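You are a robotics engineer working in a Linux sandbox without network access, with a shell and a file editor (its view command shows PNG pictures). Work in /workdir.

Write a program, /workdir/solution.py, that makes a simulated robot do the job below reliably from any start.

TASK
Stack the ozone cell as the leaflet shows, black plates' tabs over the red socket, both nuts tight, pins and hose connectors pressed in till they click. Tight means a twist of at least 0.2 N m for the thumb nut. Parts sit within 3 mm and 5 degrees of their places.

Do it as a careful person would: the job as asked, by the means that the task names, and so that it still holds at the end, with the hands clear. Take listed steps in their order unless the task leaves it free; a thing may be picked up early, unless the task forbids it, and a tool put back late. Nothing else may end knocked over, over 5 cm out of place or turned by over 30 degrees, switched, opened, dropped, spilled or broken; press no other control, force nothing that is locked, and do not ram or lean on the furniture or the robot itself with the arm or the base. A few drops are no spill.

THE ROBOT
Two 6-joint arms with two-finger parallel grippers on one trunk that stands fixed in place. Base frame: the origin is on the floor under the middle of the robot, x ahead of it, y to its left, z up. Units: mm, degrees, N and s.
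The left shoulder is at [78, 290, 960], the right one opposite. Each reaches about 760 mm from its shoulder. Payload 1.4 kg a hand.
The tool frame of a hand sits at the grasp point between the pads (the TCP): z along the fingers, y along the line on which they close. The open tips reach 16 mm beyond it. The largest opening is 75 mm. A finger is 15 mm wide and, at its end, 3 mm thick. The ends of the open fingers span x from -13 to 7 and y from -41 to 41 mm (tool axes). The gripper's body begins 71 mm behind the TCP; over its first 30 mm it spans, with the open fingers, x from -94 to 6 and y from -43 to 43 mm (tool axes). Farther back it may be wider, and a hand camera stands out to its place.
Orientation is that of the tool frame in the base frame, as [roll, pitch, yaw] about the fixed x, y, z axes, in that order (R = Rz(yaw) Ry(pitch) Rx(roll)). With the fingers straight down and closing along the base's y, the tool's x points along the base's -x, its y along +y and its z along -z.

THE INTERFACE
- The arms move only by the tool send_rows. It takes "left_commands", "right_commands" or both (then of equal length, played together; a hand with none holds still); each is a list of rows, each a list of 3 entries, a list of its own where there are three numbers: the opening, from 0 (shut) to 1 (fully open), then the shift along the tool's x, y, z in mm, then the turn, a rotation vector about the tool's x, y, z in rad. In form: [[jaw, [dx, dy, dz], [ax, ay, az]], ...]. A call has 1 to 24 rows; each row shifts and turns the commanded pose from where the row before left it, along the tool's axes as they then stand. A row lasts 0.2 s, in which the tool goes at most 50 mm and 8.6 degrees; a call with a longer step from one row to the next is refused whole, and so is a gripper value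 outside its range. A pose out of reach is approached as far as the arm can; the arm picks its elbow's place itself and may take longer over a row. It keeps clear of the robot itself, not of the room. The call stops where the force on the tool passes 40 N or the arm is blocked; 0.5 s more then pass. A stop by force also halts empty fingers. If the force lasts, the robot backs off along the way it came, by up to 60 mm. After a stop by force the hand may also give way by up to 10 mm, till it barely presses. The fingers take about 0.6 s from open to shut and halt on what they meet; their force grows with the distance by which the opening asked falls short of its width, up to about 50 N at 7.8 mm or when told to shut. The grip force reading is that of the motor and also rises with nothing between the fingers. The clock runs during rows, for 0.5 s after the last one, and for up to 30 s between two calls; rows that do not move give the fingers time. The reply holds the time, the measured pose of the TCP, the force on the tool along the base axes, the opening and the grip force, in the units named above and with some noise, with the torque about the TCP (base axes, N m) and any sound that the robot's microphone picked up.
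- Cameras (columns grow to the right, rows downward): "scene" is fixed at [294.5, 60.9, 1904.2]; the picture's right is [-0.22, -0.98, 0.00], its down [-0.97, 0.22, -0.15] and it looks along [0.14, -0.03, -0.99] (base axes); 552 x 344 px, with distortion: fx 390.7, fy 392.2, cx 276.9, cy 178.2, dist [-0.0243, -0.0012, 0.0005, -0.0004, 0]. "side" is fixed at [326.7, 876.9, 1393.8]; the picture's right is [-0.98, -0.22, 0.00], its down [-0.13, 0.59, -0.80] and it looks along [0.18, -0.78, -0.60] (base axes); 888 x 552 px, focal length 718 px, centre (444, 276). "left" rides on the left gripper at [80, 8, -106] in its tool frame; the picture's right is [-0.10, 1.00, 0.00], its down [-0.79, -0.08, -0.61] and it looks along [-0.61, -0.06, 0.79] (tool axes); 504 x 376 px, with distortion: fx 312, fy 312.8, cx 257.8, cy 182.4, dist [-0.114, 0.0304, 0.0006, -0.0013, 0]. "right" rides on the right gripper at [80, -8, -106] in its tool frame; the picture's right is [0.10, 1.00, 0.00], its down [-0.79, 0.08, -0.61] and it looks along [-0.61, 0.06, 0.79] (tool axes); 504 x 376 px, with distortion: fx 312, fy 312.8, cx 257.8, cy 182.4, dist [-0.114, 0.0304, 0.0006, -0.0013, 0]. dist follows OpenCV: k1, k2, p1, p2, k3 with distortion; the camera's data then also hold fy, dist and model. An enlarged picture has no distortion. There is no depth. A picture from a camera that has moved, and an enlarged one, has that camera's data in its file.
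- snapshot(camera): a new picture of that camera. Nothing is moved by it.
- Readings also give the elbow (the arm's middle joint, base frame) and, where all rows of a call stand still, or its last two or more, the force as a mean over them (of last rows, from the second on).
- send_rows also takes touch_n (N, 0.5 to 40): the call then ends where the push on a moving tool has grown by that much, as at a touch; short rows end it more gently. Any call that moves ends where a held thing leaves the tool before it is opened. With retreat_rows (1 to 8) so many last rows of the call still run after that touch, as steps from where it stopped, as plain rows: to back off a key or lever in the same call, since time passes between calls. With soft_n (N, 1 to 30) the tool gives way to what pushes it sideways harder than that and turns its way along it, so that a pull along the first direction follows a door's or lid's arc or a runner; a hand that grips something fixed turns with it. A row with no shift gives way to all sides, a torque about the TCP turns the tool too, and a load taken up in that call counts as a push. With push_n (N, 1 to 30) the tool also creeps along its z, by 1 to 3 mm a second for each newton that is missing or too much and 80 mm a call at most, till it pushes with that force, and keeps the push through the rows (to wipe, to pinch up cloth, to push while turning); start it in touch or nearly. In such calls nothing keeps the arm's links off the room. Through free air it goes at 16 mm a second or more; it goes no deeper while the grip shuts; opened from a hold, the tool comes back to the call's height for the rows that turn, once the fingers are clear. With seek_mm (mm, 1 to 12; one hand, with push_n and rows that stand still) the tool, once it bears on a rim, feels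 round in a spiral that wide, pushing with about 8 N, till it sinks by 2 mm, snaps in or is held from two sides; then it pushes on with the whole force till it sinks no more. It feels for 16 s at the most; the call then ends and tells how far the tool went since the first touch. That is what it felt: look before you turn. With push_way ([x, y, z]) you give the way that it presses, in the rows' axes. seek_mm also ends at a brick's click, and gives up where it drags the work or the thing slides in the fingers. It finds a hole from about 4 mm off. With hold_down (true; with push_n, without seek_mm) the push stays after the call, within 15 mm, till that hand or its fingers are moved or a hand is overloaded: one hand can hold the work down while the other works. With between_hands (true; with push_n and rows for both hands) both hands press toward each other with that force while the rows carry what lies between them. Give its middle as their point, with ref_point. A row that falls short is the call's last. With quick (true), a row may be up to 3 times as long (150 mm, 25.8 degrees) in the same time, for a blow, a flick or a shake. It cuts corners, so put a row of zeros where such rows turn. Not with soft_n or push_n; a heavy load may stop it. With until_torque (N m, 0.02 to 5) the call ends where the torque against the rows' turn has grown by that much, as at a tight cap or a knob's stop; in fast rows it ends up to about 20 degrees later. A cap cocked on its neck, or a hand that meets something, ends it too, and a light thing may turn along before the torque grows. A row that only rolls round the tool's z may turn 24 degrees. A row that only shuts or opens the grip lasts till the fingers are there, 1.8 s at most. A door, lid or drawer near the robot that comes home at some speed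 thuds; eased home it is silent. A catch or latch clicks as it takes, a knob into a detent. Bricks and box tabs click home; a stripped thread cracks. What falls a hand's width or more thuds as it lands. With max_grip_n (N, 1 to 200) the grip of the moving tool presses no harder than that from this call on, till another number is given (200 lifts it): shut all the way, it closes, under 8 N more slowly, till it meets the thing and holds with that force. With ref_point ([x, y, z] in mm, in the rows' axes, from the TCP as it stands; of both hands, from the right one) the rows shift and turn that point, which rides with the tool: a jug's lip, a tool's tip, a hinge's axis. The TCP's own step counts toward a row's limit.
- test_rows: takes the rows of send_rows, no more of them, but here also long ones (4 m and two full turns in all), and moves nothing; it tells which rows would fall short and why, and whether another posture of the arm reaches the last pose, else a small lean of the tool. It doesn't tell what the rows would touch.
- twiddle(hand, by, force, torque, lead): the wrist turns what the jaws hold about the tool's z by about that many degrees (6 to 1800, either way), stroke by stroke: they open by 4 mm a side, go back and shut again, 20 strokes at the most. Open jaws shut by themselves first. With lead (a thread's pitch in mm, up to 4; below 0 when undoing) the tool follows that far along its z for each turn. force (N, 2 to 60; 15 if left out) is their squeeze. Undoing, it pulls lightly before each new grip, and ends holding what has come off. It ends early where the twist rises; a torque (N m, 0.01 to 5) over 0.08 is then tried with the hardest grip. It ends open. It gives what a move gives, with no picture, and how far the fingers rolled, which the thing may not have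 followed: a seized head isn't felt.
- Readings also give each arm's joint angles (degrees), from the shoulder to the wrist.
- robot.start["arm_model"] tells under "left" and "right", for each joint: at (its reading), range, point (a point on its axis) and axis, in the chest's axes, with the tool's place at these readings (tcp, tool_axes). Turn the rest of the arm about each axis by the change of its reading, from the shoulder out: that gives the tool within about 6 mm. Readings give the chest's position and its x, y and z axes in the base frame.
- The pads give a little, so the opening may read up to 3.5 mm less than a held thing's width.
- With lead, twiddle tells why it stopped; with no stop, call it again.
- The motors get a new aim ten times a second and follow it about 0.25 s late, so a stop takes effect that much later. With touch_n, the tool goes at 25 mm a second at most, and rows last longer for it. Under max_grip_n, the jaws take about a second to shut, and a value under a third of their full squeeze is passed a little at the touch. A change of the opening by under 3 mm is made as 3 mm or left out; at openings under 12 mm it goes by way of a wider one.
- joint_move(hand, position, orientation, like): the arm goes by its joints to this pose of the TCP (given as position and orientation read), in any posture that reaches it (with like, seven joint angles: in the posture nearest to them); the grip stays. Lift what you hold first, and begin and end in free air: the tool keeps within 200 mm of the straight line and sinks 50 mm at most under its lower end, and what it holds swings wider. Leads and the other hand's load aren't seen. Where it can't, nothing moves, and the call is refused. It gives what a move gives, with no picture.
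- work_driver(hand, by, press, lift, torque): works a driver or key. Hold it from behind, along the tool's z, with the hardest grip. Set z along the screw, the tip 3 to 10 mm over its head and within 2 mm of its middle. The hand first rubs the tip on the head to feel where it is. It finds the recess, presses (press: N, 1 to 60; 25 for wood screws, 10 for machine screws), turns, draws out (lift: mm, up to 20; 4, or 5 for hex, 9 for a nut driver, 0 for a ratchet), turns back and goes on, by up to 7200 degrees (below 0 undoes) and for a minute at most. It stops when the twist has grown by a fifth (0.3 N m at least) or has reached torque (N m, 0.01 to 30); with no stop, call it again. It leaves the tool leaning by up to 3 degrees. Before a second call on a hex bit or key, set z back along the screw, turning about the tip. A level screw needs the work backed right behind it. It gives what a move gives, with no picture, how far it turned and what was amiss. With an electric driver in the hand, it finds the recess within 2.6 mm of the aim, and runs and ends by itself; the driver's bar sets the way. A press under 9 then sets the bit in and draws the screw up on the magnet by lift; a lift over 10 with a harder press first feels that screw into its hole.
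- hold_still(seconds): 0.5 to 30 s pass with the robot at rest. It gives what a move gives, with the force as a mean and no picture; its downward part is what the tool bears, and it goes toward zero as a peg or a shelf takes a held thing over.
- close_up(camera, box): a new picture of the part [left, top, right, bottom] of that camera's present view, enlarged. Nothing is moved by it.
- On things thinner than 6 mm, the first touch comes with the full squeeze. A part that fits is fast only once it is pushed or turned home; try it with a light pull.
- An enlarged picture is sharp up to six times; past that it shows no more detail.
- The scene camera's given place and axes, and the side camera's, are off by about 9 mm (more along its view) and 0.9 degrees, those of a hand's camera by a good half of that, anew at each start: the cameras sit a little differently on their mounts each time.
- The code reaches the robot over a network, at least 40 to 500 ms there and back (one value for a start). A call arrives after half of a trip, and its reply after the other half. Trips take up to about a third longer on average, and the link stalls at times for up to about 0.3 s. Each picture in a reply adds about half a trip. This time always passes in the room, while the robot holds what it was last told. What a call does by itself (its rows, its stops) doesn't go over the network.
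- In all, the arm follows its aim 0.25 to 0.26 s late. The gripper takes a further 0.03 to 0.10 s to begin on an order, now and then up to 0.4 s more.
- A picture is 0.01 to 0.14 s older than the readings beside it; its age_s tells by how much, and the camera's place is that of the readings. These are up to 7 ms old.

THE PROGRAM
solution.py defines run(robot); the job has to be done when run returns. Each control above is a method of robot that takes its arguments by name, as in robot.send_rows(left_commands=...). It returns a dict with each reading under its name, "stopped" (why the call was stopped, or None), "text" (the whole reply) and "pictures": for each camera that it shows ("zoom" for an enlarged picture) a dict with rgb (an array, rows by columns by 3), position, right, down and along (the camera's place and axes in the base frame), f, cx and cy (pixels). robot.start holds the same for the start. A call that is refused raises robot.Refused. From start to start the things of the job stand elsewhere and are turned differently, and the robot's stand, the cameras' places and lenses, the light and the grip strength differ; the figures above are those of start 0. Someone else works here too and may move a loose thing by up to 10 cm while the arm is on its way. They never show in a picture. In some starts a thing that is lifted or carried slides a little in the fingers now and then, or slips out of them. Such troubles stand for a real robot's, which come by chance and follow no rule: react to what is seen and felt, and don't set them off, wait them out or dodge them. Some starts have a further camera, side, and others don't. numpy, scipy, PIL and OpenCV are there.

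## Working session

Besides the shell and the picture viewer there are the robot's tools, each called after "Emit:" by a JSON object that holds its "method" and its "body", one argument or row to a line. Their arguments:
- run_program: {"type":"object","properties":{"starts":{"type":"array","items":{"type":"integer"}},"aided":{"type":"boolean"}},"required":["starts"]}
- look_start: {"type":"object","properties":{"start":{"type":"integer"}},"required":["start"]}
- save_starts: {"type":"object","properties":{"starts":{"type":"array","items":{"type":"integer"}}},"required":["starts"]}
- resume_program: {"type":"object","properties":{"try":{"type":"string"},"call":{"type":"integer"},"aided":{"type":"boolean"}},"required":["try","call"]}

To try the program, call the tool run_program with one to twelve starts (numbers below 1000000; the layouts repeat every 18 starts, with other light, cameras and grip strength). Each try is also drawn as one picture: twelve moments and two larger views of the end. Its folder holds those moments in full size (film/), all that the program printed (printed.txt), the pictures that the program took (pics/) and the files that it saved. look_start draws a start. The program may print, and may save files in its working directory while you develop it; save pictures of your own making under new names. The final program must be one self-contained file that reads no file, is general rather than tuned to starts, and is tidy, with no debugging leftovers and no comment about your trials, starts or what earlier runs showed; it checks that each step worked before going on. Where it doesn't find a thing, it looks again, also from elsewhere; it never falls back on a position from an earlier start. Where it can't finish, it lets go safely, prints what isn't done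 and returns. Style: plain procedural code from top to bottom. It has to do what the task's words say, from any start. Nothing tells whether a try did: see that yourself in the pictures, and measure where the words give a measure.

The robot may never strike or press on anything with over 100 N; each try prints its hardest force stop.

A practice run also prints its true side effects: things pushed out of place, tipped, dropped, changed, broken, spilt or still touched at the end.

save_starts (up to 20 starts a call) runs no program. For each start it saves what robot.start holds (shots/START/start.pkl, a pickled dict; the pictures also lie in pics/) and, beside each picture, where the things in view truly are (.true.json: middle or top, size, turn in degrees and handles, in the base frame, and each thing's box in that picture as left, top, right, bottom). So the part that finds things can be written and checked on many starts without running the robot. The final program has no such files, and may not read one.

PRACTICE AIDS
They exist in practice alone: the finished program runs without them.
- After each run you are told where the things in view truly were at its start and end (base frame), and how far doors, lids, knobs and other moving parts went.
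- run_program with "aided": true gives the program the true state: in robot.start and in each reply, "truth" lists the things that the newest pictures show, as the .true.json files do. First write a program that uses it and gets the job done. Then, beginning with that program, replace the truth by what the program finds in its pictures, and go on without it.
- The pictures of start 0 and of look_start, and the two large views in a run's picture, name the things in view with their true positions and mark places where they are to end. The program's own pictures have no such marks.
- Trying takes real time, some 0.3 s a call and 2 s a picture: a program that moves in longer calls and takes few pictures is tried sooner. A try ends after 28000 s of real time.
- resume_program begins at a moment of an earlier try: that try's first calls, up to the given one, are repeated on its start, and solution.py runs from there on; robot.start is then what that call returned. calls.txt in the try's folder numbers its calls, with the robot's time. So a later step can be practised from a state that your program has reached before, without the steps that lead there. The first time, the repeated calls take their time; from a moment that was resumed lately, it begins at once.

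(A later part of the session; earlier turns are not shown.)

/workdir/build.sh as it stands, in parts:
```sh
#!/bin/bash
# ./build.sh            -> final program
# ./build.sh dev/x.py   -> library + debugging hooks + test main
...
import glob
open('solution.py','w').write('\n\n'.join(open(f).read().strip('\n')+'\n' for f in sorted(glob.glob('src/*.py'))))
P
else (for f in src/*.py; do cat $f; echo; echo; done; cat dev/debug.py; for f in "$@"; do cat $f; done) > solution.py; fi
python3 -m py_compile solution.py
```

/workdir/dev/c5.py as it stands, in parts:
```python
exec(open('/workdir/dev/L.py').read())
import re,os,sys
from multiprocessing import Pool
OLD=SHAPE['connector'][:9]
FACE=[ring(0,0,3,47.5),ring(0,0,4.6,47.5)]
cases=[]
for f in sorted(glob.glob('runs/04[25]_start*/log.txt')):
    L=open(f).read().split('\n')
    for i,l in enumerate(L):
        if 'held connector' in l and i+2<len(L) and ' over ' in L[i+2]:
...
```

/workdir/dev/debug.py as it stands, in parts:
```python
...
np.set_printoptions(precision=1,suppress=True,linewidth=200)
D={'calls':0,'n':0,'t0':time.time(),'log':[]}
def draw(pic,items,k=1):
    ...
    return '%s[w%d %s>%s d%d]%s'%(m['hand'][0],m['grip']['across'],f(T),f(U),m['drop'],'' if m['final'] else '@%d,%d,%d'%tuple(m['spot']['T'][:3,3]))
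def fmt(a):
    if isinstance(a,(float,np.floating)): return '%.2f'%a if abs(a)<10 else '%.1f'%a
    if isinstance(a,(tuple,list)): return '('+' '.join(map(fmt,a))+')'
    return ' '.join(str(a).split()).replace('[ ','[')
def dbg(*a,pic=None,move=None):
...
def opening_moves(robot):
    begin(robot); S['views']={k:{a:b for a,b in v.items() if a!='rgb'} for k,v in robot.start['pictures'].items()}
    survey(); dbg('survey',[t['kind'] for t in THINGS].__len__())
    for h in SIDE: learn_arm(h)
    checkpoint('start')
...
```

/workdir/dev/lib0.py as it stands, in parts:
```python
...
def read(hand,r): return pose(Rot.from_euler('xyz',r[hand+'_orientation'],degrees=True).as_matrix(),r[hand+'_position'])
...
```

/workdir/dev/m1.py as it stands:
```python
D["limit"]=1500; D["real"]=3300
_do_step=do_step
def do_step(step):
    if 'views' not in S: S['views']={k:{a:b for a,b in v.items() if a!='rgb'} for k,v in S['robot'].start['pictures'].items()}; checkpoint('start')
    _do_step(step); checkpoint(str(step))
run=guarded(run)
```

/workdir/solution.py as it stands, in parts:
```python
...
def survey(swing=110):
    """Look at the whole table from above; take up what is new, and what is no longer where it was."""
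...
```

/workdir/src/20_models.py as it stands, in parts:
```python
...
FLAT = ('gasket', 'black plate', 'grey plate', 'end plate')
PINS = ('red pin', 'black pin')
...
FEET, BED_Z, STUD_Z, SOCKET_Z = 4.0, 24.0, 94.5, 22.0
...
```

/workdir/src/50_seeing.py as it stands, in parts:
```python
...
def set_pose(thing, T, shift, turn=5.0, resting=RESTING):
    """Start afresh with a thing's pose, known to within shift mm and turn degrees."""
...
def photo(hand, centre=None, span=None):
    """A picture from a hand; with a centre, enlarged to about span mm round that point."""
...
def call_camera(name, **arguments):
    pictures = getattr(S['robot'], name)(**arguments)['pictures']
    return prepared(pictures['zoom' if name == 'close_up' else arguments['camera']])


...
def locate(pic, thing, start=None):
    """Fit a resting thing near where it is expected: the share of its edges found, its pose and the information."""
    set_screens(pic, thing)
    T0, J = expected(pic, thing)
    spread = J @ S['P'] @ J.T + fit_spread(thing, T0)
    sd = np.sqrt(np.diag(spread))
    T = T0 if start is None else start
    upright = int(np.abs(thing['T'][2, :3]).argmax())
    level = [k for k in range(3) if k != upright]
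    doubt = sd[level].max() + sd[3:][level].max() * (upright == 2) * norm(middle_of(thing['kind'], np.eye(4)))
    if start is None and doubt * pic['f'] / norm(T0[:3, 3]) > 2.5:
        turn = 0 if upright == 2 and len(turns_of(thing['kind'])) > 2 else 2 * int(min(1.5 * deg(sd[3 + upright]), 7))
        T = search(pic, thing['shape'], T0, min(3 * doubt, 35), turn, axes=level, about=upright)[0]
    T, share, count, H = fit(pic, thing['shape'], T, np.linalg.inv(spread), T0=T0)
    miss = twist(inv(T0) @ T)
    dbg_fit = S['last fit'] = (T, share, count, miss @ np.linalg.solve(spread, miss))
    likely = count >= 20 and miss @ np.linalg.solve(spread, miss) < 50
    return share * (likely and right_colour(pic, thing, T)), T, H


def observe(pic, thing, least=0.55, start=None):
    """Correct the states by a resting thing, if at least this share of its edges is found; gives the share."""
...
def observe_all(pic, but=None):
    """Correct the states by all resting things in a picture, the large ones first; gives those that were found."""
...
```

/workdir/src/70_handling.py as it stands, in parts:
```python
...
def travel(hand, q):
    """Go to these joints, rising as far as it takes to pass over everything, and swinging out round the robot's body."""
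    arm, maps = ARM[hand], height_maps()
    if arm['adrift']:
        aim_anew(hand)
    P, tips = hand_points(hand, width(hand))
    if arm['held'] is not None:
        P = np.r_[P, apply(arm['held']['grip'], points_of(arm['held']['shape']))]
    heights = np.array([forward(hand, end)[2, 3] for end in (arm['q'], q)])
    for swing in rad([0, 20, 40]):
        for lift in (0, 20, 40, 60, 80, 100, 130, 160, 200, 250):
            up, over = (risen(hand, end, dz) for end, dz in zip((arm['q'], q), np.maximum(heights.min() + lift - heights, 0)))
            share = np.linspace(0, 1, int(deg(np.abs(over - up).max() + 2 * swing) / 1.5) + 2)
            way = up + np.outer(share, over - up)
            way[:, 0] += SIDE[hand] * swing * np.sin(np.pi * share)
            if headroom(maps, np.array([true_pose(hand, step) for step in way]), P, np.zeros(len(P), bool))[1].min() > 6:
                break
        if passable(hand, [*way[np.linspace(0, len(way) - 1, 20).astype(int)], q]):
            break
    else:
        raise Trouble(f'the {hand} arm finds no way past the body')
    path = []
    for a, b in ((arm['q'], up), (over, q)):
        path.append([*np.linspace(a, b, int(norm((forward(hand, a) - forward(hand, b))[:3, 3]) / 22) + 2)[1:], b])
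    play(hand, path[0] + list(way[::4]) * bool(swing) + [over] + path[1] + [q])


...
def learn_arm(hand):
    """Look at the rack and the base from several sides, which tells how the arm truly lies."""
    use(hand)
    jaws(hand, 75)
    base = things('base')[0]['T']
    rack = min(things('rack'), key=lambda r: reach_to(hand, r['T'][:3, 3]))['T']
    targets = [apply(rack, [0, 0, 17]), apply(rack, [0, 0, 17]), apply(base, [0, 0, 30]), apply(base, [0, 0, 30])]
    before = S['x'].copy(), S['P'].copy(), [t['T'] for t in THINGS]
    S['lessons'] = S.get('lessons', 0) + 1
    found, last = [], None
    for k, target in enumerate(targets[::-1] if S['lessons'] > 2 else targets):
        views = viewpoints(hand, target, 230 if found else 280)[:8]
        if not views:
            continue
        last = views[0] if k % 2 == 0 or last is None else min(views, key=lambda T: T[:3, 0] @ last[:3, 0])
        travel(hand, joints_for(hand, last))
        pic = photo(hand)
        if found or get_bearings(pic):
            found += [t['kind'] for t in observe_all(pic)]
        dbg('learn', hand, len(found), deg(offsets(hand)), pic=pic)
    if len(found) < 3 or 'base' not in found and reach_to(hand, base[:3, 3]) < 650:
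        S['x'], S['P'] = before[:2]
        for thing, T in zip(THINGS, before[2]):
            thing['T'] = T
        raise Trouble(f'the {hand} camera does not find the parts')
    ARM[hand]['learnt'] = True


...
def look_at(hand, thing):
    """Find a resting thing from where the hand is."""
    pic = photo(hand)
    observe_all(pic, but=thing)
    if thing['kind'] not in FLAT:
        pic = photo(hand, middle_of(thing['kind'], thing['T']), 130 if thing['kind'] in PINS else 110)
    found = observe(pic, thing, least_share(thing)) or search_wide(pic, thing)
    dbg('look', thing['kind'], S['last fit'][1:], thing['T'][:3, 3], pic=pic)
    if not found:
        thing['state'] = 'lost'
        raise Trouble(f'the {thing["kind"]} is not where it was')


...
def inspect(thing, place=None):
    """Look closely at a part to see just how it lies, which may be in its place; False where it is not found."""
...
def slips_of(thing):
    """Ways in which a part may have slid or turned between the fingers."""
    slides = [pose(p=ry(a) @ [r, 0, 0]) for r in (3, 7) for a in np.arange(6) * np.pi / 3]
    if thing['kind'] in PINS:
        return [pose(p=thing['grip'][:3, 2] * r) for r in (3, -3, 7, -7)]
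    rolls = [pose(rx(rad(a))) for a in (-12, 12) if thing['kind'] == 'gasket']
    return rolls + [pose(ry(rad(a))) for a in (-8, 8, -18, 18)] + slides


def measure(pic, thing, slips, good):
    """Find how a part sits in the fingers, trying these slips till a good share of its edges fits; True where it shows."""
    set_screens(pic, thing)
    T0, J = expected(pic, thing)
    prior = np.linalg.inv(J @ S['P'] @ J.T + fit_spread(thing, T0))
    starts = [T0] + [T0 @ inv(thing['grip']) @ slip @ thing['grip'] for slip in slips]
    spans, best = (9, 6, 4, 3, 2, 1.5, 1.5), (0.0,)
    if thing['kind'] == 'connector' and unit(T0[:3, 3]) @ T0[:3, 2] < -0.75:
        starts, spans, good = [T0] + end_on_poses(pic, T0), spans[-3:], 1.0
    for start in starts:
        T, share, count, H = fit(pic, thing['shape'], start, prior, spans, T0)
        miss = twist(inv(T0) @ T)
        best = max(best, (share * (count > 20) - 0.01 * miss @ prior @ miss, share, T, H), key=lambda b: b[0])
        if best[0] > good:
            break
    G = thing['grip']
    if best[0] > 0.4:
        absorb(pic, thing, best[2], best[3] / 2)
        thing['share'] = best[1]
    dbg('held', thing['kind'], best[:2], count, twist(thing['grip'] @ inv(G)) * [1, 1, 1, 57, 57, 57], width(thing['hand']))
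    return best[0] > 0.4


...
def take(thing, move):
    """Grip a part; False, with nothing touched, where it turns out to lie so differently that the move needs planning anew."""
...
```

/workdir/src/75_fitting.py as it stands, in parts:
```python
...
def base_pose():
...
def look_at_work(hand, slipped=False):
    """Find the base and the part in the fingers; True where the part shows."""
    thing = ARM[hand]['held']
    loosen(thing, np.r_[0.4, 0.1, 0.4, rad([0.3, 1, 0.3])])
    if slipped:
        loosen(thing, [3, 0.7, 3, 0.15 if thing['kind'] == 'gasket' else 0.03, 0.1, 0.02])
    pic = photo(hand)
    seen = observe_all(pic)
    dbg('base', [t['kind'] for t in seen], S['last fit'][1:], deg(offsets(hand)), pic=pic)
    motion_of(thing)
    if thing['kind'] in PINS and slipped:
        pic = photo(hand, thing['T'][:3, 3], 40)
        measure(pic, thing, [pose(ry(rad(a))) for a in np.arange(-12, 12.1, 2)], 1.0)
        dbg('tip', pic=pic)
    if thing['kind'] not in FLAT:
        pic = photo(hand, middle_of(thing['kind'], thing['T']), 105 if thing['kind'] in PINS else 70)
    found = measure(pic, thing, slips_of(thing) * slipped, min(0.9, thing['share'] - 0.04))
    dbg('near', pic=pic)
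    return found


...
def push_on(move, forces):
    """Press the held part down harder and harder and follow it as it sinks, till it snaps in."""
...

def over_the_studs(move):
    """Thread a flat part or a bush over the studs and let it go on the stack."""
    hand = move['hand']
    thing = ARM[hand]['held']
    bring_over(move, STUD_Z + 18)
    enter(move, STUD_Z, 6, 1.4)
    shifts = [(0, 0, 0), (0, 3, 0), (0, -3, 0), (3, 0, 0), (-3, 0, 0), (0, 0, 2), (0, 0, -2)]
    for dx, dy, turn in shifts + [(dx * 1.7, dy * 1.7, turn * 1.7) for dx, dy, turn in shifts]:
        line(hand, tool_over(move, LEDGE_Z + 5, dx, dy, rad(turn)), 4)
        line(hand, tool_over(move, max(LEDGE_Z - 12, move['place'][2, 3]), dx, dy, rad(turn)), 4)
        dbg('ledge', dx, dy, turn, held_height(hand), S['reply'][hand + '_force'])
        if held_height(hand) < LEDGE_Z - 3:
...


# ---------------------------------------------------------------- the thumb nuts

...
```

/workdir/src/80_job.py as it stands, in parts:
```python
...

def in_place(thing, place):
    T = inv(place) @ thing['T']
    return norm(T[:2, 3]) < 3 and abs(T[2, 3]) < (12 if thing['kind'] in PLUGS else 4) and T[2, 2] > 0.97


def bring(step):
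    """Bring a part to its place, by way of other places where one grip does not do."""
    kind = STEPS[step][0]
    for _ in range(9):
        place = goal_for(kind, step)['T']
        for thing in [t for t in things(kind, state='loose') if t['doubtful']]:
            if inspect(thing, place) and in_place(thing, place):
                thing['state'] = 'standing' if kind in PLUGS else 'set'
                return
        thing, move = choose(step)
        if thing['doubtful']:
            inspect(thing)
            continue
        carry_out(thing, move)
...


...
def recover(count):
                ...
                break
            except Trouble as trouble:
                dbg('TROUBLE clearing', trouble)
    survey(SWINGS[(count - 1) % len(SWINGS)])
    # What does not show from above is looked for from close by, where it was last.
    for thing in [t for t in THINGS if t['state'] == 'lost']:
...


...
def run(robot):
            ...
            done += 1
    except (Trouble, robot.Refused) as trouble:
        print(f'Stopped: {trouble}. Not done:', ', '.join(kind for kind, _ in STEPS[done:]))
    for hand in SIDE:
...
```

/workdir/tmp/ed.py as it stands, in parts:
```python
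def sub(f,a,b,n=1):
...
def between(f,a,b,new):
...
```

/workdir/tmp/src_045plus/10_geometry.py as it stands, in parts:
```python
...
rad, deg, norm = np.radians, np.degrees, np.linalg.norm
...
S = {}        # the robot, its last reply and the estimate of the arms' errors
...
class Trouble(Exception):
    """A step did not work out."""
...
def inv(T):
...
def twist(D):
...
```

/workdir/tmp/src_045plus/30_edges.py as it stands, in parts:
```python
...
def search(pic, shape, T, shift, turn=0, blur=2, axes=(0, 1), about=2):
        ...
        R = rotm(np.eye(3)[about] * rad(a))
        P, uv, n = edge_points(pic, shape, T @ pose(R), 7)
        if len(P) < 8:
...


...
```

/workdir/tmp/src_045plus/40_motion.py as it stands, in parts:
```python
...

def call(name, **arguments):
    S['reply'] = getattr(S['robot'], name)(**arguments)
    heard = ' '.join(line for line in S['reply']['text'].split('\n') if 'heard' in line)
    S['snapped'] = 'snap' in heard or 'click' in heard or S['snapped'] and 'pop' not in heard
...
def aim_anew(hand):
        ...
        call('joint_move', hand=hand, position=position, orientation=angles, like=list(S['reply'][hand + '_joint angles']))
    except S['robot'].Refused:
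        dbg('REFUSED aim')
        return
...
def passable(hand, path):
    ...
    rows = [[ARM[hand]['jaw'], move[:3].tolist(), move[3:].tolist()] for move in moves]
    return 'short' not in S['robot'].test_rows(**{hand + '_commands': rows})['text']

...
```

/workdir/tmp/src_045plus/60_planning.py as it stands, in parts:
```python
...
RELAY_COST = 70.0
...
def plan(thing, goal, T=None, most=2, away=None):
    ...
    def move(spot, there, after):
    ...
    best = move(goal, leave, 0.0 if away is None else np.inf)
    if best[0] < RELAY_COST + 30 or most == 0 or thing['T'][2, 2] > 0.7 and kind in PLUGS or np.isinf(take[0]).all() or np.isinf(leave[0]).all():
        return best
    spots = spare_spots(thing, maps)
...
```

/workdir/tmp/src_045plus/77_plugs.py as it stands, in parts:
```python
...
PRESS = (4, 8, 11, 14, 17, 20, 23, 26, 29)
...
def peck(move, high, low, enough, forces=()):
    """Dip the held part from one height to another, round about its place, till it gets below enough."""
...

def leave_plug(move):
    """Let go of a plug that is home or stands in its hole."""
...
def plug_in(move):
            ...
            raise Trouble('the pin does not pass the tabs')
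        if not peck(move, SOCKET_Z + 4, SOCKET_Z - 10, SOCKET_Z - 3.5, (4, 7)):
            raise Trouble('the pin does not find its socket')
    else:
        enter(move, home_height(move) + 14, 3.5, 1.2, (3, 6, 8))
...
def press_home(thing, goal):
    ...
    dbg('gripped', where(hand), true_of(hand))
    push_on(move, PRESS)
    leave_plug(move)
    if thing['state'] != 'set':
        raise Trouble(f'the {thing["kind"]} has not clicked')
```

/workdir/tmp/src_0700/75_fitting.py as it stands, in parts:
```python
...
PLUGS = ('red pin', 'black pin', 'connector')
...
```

```bash
cd /workdir && python3 - <<'E'
import sys; sys.path.insert(0,'tmp')
from ed import *
sub('src/50_seeing.py',"    dbg_fit = S['last fit'] = (T, share, count, miss @ np.linalg.solve(spread, miss))\n","    dbg_keep(fit=(share, count, miss @ np.linalg.solve(spread, miss)))\n")
sub('src/70_handling.py',"S['last fit'][1:]","D['fit']")
sub('src/70_handling.py',"    G = thing['grip']\n    if best[0]","    dbg_keep(G=thing['grip'])\n    if best[0]")
sub('src/70_handling.py',"twist(thing['grip'] @ inv(G))","twist(thing['grip'] @ inv(D['G']))")
sub('src/75_fitting.py',"    seen = observe_all(pic)\n    dbg('base', [t['kind'] for t in seen], S['last fit'][1:],","    observe_all(pic)\n    dbg('base', D['seen'], D['fit'],")
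between('src/75_fitting.py',"    pic = photo(hand)\n    observe_all(pic)\n    set_pose(thing, thing['T'], 1.5","# ---------------------------------------------------------------- the thumb nuts","    check_set(hand, thing, move['place'])\n\n\n")
sub('src/75_fitting.py',"def over_the_studs(move):",'''def in_place(thing, place):
    T, kind = inv(place) @ thing['T'], thing['kind']
    return norm(T[:2, 3]) < 3 and abs(T[2, 3]) < (12 if kind in PLUGS else 4 if kind in FLAT else 7) and T[2, 2] > 0.97


def check_set(hand, thing, place):
    """Look whether a part lies in its place on the base, in doubt also from above; if it shows elsewhere, it is loose."""
    pic = photo(hand)
    observe_all(pic)
    set_pose(thing, thing['T'], 1.5, 1.5, np.r_[4, rad([3, 3])])
    seen = observe(pic, thing)
    dbg('set', seen, twist(inv(base_pose() @ place) @ thing['T']) * [1, 1, 1, 57, 57, 57], pic=pic)
    if not in_place(thing, base_pose() @ place) or not seen and thing['kind'] in FLAT:
        elsewhere = inspect(thing, base_pose() @ place) and not in_place(thing, base_pose() @ place)
        thing['state'] = 'loose' if elsewhere else 'set'


def over_the_studs(move):''')
between('src/80_job.py',"def in_place(thing, place):","def bring(step):","")
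sub('src/77_plugs.py',"""    push_on(move, PRESS)
    leave_plug(move)
    if thing""","""    if thing['kind'] in PINS:
        find_socket(move)
    push_on(move, PRESS)
    leave_plug(move)
    if thing""")
sub('src/77_plugs.py',"""        if not peck(move, SOCKET_Z + 4, SOCKET_Z - 10, SOCKET_Z - 3.5, (4, 7)):
            raise Trouble('the pin does not find its socket')
""","""        find_socket(move)
""")
sub('src/77_plugs.py',"def leave_plug(move):","""def find_socket(move):
    if not peck(move, SOCKET_Z + 4, SOCKET_Z - 10, SOCKET_Z - 3.5, (4, 7)):
        raise Trouble('the pin does not find its socket')


def leave_plug(move):""")
sub('src/60_planning.py',"""    if best[0] < RELAY_COST + 30 or most == 0 or thing['T'][2, 2] > 0.7 and kind in PLUGS or np.isinf(take[0]).all() or np.isinf(leave[0]).all():
""","""    good = np.inf if kind in PLUGS and T[2, 2] > 0.7 else RELAY_COST + 30
    if best[0] < good or np.isinf(take[0]).all() or np.isinf(leave[0]).all():
""")
sub('src/80_job.py',"""            except Trouble as trouble:
                dbg('TROUBLE clearing', trouble)
""","""            except MISHAPS as trouble:
                print(f'Clearing the {hand} hand again:', trouble)
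                dbg('TROUBLE clearing', trouble)
""")
sub('src/80_job.py',"""        except Trouble as trouble:
            print('Trying again:', trouble)
            dbg('TROUBLE', trouble)
""","""        except MISHAPS as trouble:
            print('Trying again:', trouble)
            dbg('TROUBLE', trouble, '' if isinstance(trouble, Trouble) else traceback.format_exc()[-900:])
""")
sub('src/80_job.py',"    except (Trouble, robot.Refused) as trouble:\n        print(f'Stopped","    except Trouble as trouble:\n        print(f'Stopped")
sub('src/80_job.py',"        except (Trouble, robot.Refused) as trouble:","        except MISHAPS as trouble:")
sub('src/40_motion.py',"""    S['reply'] = getattr(S['robot'], name)(**arguments)
""","""    S['reply'] = ask(name, **arguments)
""")
sub('src/40_motion.py',"def call(name, **arguments):",'''def ask(name, **arguments):
    try:
        return getattr(S['robot'], name)(**arguments)
    except S['robot'].Refused as refusal:
        raise Refused(f'{name} was refused: {refusal}') from None


def call(name, **arguments):''')
sub('src/40_motion.py',"    except S['robot'].Refused:\n        dbg","    except Refused:\n        dbg")
sub('src/40_motion.py',"S['robot'].test_rows(**{hand + '_commands': rows})","ask('test_rows', **{hand + '_commands': rows})")
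sub('src/50_seeing.py',"getattr(S['robot'], name)(**arguments)['pictures']","ask(name, **arguments)['pictures']")
E
grep -n "most" src/60_planning.py src/80_job.py; cat src/10_geometry.py; grep -n "Stopped" src/*.py
```

```text
src/60_planning.py:213:    most = free + S['ease'] + ((0.4 if kind in FLAT else 1.7) if taking else 3.0 * (kind in PLUGS))
src/60_planning.py:214:    cost = np.where(drop <= most, cost + 30 * np.maximum(drop - free, 0) + 1.5 * np.maximum(drop - 6, 0), np.inf)
src/60_planning.py:269:def plan(thing, goal, T=None, most=2, away=None):
src/60_planning.py:310:    if np.isfinite(best[0]) or most == 1:
src/60_planning.py:349:    best = plan(thing, goal, most=1)
src/60_planning.py:361:                    total = cost + 40 + distance / 10 + plan(thing, goal, shifted(T, way * distance), most=1)[0]
"""Builds the ozone cell: gaskets and plates, end plate, bushes, nuts, pins, hose connectors.

The overhead camera finds the parts roughly. The hand cameras then fit edge models to
them, which also tells how far the arms truly lie from their readings. Every part is
measured in the fingers before it is set down, and looked at again afterwards.
Lengths are in mm; poses are 4 x 4 matrices in the base frame.
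"""
import cv2
import numpy as np
from scipy.spatial.transform import Rotation

rad, deg, norm = np.radians, np.degrees, np.linalg.norm
UP = np.array([0.0, 0.0, 1.0])
TABLE = 740.0
SIDE = {'left': 1.0, 'right': -1.0}
OTHER = {'left': 'right', 'right': 'left'}

S = {}        # the robot, its last reply and the estimate of the arms' errors
ARM = {}      # per hand: commanded pose, jaw, camera mount, what it holds
THINGS = []   # everything known on the table


class Trouble(Exception):
    """A step did not work out."""


class Stopped(Trouble):
    """The robot ended a call early."""


# ---------------------------------------------------------------- geometry

def rx(a):
    c, s = np.cos(a), np.sin(a)
    return np.array([[1, 0, 0], [0, c, -s], [0, s, c]])


def ry(a):
    c, s = np.cos(a), np.sin(a)
    return np.array([[c, 0, s], [0, 1, 0], [-s, 0, c]])


def rz(a):
    c, s = np.cos(a), np.sin(a)
    return np.array([[c, -s, 0], [s, c, 0], [0, 0, 1]])


def rotm(v):
    return cv2.Rodrigues(np.asarray(v, float))[0]


def rotvec(R):
    return Rotation.from_matrix(R).as_rotvec()


def pose(R=np.eye(3), p=(0, 0, 0)):
    T = np.eye(4)
    T[:3, :3], T[:3, 3] = R, p
    return T


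def flat(x, y, z, yaw=0.0):
    return pose(rz(yaw), (x, y, z))


def inv(T):
    return pose(T[:3, :3].T, -T[:3, :3].T @ T[:3, 3])


def apply(T, P):
    return np.asarray(P, float) @ T[:3, :3].T + T[:3, 3]


def nudged(T, x):
    """T, shifted and turned along its own axes by the six numbers x."""
    return T @ pose(rotm(x[3:]), x[:3])


def twist(D):
    return np.r_[D[:3, 3], rotvec(D[:3, :3])]


def shifted(T, v):
    return pose(T[:3, :3], T[:3, 3] + v)


def raised(T, dz):
    return shifted(T, UP * dz)


def yaw_of(T):
    return np.arctan2(T[1, 0], T[0, 0])


def wrap(a):
    return (a + np.pi) % (2 * np.pi) - np.pi


def unit(v):
    return v / norm(v)


def heading(a):
    return np.array([np.cos(a), np.sin(a), 0.0])


def downward(yaw, lean=0.0, way=0.0):
    """Tool axes with the fingers down, turned by yaw, and leant to point toward the azimuth way."""
    return rotm(heading(way - np.pi / 2) * lean) @ rz(yaw) @ np.diag([-1.0, 1.0, -1.0])


# ---------------------------------------------------------------- kinematics

JOINT_LOW = rad([-140, -80, 24, -87, -87, -117])
JOINT_HIGH = rad([140, 115, 164, 87, 87, 117])


def shoulder(hand):
    return np.array([60.0, 300.0 * SIDE[hand], 960.0])


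def bearing(hand, p):
    d = p - shoulder(hand)
    return np.arctan2(d[1], d[0])


def reach_to(hand, p):
    return norm((p - shoulder(hand))[:2])


def forward(hand, q):
    R = rz(q[0])
    p = shoulder(hand) + R @ [20, 0, 0]
    for angle, link in zip(q[1:4], ([0, 0, 264], [-60, 0, 245], [0, 0, 74])):
        R = R @ ry(angle)
        p = p + R @ link
    R = R @ rx(q[4]) @ rz(q[5])
    return pose(R, p + R @ [44, 0, 166.4])


def inverse(hand, T):
    """Joint angles for one tool pose or many, elbow up; NaN where a pose is out of reach."""
    R = T[..., :3, :3]
    w = R @ [-44, 0, -166.4] + T[..., :3, 3] - shoulder(hand)
    turn = np.arctan2(w[..., 1], w[..., 0])
    c, s = np.cos(turn)[..., None], np.sin(turn)[..., None]
    ahead, aside = c * R[..., 0, :] + s * R[..., 1, :], c * R[..., 1, :] - s * R[..., 0, :]
    pitch = np.arctan2(ahead[..., 2], R[..., 2, 2]) % (2 * np.pi)
    r, z = np.hypot(w[..., 0], w[..., 1]) - 20 - 74 * np.sin(pitch), w[..., 2] - 74 * np.cos(pitch)
    fore = np.hypot(60, 245)
    c = (r * r + z * z - 264 ** 2 - fore ** 2) / (2 * 264 * fore)
    bend = np.where(np.abs(c) <= 1, np.arccos(c.clip(-1, 1)), np.nan)
    upper = np.arctan2(r, z) - np.arctan2(fore * np.sin(bend), 264 + fore * c)
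    elbow = bend + np.arctan2(60, 245)
    return np.stack([turn, upper, elbow, pitch - upper - elbow,
                     -np.arcsin(aside[..., 2].clip(-1, 1)), np.arctan2(aside[..., 0], aside[..., 1])], -1)


def jacobian(hand, q):
    """Motion of the TCP and turn of the tool, in base axes, for each joint."""
    T = forward(hand, q)
    J = np.zeros((6, 6))
    for j, e in enumerate(np.eye(6) * 1e-5):
        U = forward(hand, q + e)
        D = U[:3, :3] @ T[:3, :3].T
        J[:, j] = np.r_[U[:3, 3] - T[:3, 3], D[2, 1], D[0, 2], D[1, 0]] / 1e-5
    return J
src/10_geometry.py:27:class Stopped(Trouble):
src/40_motion.py:136:        raise Stopped(f'the {hand} arm was stopped: {stopped}')
src/75_fitting.py:112:    except Stopped:
src/75_fitting.py:243:    except Stopped as stop:
src/80_job.py:204:        print(f'Stopped: {trouble}. Not done:', ', '.join(kind for kind, _ in STEPS[done:]))
```

```bash
cd /workdir && python3 - <<'E'
import sys; sys.path.insert(0,'tmp')
from ed import *
sub('src/10_geometry.py','''    """The robot ended a call early."""
''','''    """The robot ended a call early."""


class Refused(Trouble):
    """The robot did not take a call."""


# A picture that shows nothing usable can also leave a search or a fit without any data.
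MISHAPS = (Trouble, ValueError, IndexError, cv2.error)
''')
sub('dev/debug.py',"def fmt(a):","def dbg_keep(**k): D.update(k)\n_observe_all=observe_all\ndef observe_all(*a,**k):\n    r=_observe_all(*a,**k); D['seen']=[t['kind'] for t in r]; return r\ndef fmt(a):")
sub('dev/debug.py',"    survey(); dbg","    survey(110); dbg")
sub('dev/debug.py',"D={'calls':0,","D={'fit':(),'calls':0,")
sub('build.sh',"open('solution.py','w').write('\\n\\n'.join(open(f).read().strip('\\n')+'\\n' for f in sorted(glob.glob('src/*.py'))))","import re\ntext='\\n\\n'.join(open(f).read().strip('\\n')+'\\n' for f in sorted(glob.glob('src/*.py')))\nopen('solution.py','w').write(re.sub(r'(?m)^ *dbg\\w*\\(.*\\n','',text))")
sub('dev/m1.py','D["limit"]=1500; D["real"]=3300','D["limit"]=1600; D["real"]=3700')
E
./build.sh && grep -c dbg solution.py; python3 -m pyflakes solution.py 2>&1 | head; wc solution.py; cat dev/o7.py | head -40; cat tmp/o7s.sh
```

```text
0
python3.13: No module named pyflakes
  2699  17252 122292 solution.py
exec(open('/workdir/dev/o6.py').read().split("if __name__=='__main__':\n  for s in SS:\n    t0")[0])
def loadw(s):
    a,b,c=pickle.load(open(f'/workdir/tmp/w{s}.pkl','rb')); S.clear(); S.update(a,ease=0,snapped=False); THINGS[:]=b; ARM.update(c)
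    for t in THINGS: t['shape']=SHAPE[t['kind']]; t['home']=t['T']; t['doubtful']=False; t['failed']=[]
OUT=[]
def carry_out(t,m):
    OUT.append('%s(%d,%d)'%(t['kind'][:3],*t['T'][:2,3])+desc(t,m))
    t['T']=shifted(t['T'],m['shift']) if 'hook' in m else m['spot']['T']
    if m.get('final'): t['state']='set'
def do(step):
    OUT.clear(); kind,slot=STEPS[step]
    try: bring(step)
    except Trouble as e:
        if not things(kind,state='loose'): return kind+' MISSING FAIL'
        t=things(kind,state='loose')[0]; OUT.append('%s(%d,%d) FAIL %s'%(kind[:3],*t['T'][:2,3],e)); t.update(T=goal_of(kind,slot,level_for(step))['T'],state='set')
    return ' '.join(OUT)
if __name__=='__main__':
  for s in SS:
    loadw(s); t0=time.time(); OUT.clear(); fetch_from_behind(); R=['PRE '+' '.join(OUT)]*bool(OUT)+[do(k) for k in range(len(STEPS))]
    print('==',s,'%.0fs'%(time.time()-t0),' | '.join(R),flush=True)
cat /workdir/tmp/o7a.txt /workdir/tmp/o7b.txt | python3 -c "
import sys
for l in sys.stdin:
    p=l.strip().split(' | ')
    if l.startswith('=='): print(' '.join(p[0].split()[1:3]),'rel',l.count('@'),'drag',l.count('drag'),'; '.join(x for x in p if any(k in x for k in '$1'.split(','))))
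    elif 'Error' in l: print(l[:150])"
```

```bash
cd /workdir && cat > tmp/lint.py <<'E'
import ast,builtins,symtable,sys
src=open('solution.py').read(); top=symtable.symtable(src,'s','exec'); G={s.get_name() for s in top.get_symbols() if s.is_assigned() or s.is_imported() or s.is_namespace()}|set(dir(builtins)); used=set()
def walk(t):
    for s in t.get_symbols():
        if s.is_referenced() and (s.is_global() or t is top):
            used.add(s.get_name())
            if s.get_name() not in G: print('UNDEF',t.get_name(),s.get_name())
    for c in t.get_children(): walk(c)
walk(top)
print('unused globals',sorted(G-used-set(dir(builtins))))
for f in ast.walk(ast.parse(src)):
    if isinstance(f,ast.FunctionDef):
        st={n.id for n in ast.walk(f) if isinstance(n,ast.Name) and isinstance(n.ctx,ast.Store)}|{a.arg for a in f.args.args}; ld={n.id for n in ast.walk(f) if isinstance(n,ast.Name) and isinstance(n.ctx,ast.Load)}
        if st-ld-{'_'}: print('unused in',f.name,st-ld-{'_'})
print('long lines',sum(len(l)>120 for l in src.split('\n')),max(map(len,src.split('\n'))))
E
python3 tmp/lint.py; (timeout 300 python3 dev/o7.py 11 > tmp/o7a.txt 2>&1 &) ; timeout 300 python3 dev/o7.py 7 > tmp/o7b.txt 2>&1; sleep 10; bash tmp/o7s.sh red,bla,con,FAIL | cut -c1-900
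```

```text
unused globals ['run']
unused in search {'uv'}
unused in travel {'tips'}
long lines 41 143
7 30s rel 1 drag 0 bla(510,344)l[w52 20/0>20/0 d5]; bla(604,-247)r[w52 30/-5>30/-5 d9]; red(519,-416)r[w15 45/0>45/0 d0]; bla(564,-419)r[w15 20/0>20/0 d0]; con(295,-348)r[w16 -35/0>55/0 d0]; con(654,-204)r[w10 -5/-15>-5/0 d0]@379,-116,748 con(379,-116)l[w16 45/0>-45/0 d0]
```

```bash
cd /workdir && sleep 30; bash tmp/o7s.sh red,con,FAIL | cut -c1-900; sed -i 's/        P, uv, n = edge_points(pic, shape, T @ pose(R), 7)/        P, _, n = edge_points(pic, shape, T @ pose(R), 7)/' src/30_edges.py; sed -i 's/    P, tips = hand_points(hand, width(hand))$/    P = hand_points(hand, width(hand))[0]/' src/70_handling.py; ./build.sh && python3 tmp/lint.py && ./build.sh dev/m1.py && cp solution.py tmp/sol_046.py
```

```text
11 77s rel 4 drag 0 red(570,-320)r[w15 50/0>50/0 d2]; con(607,-81)r[w16 38/15>40/0 d0]@329,-16,748 con(329,-16)l[w16 50/0>-40/0 d0]; con(465,-219)r[w47 -15/0>0/0 d0]@428,-344,748 con(428,-344)r[w16 45/0>-45/0 d0]
7 30s rel 1 drag 0 red(519,-416)r[w15 45/0>45/0 d0]; con(295,-348)r[w16 -35/0>55/0 d0]; con(654,-204)r[w10 -5/-15>-5/0 d0]@379,-116,748 con(379,-116)l[w16 45/0>-45/0 d0]
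unused globals ['run']
long lines 41 143
```

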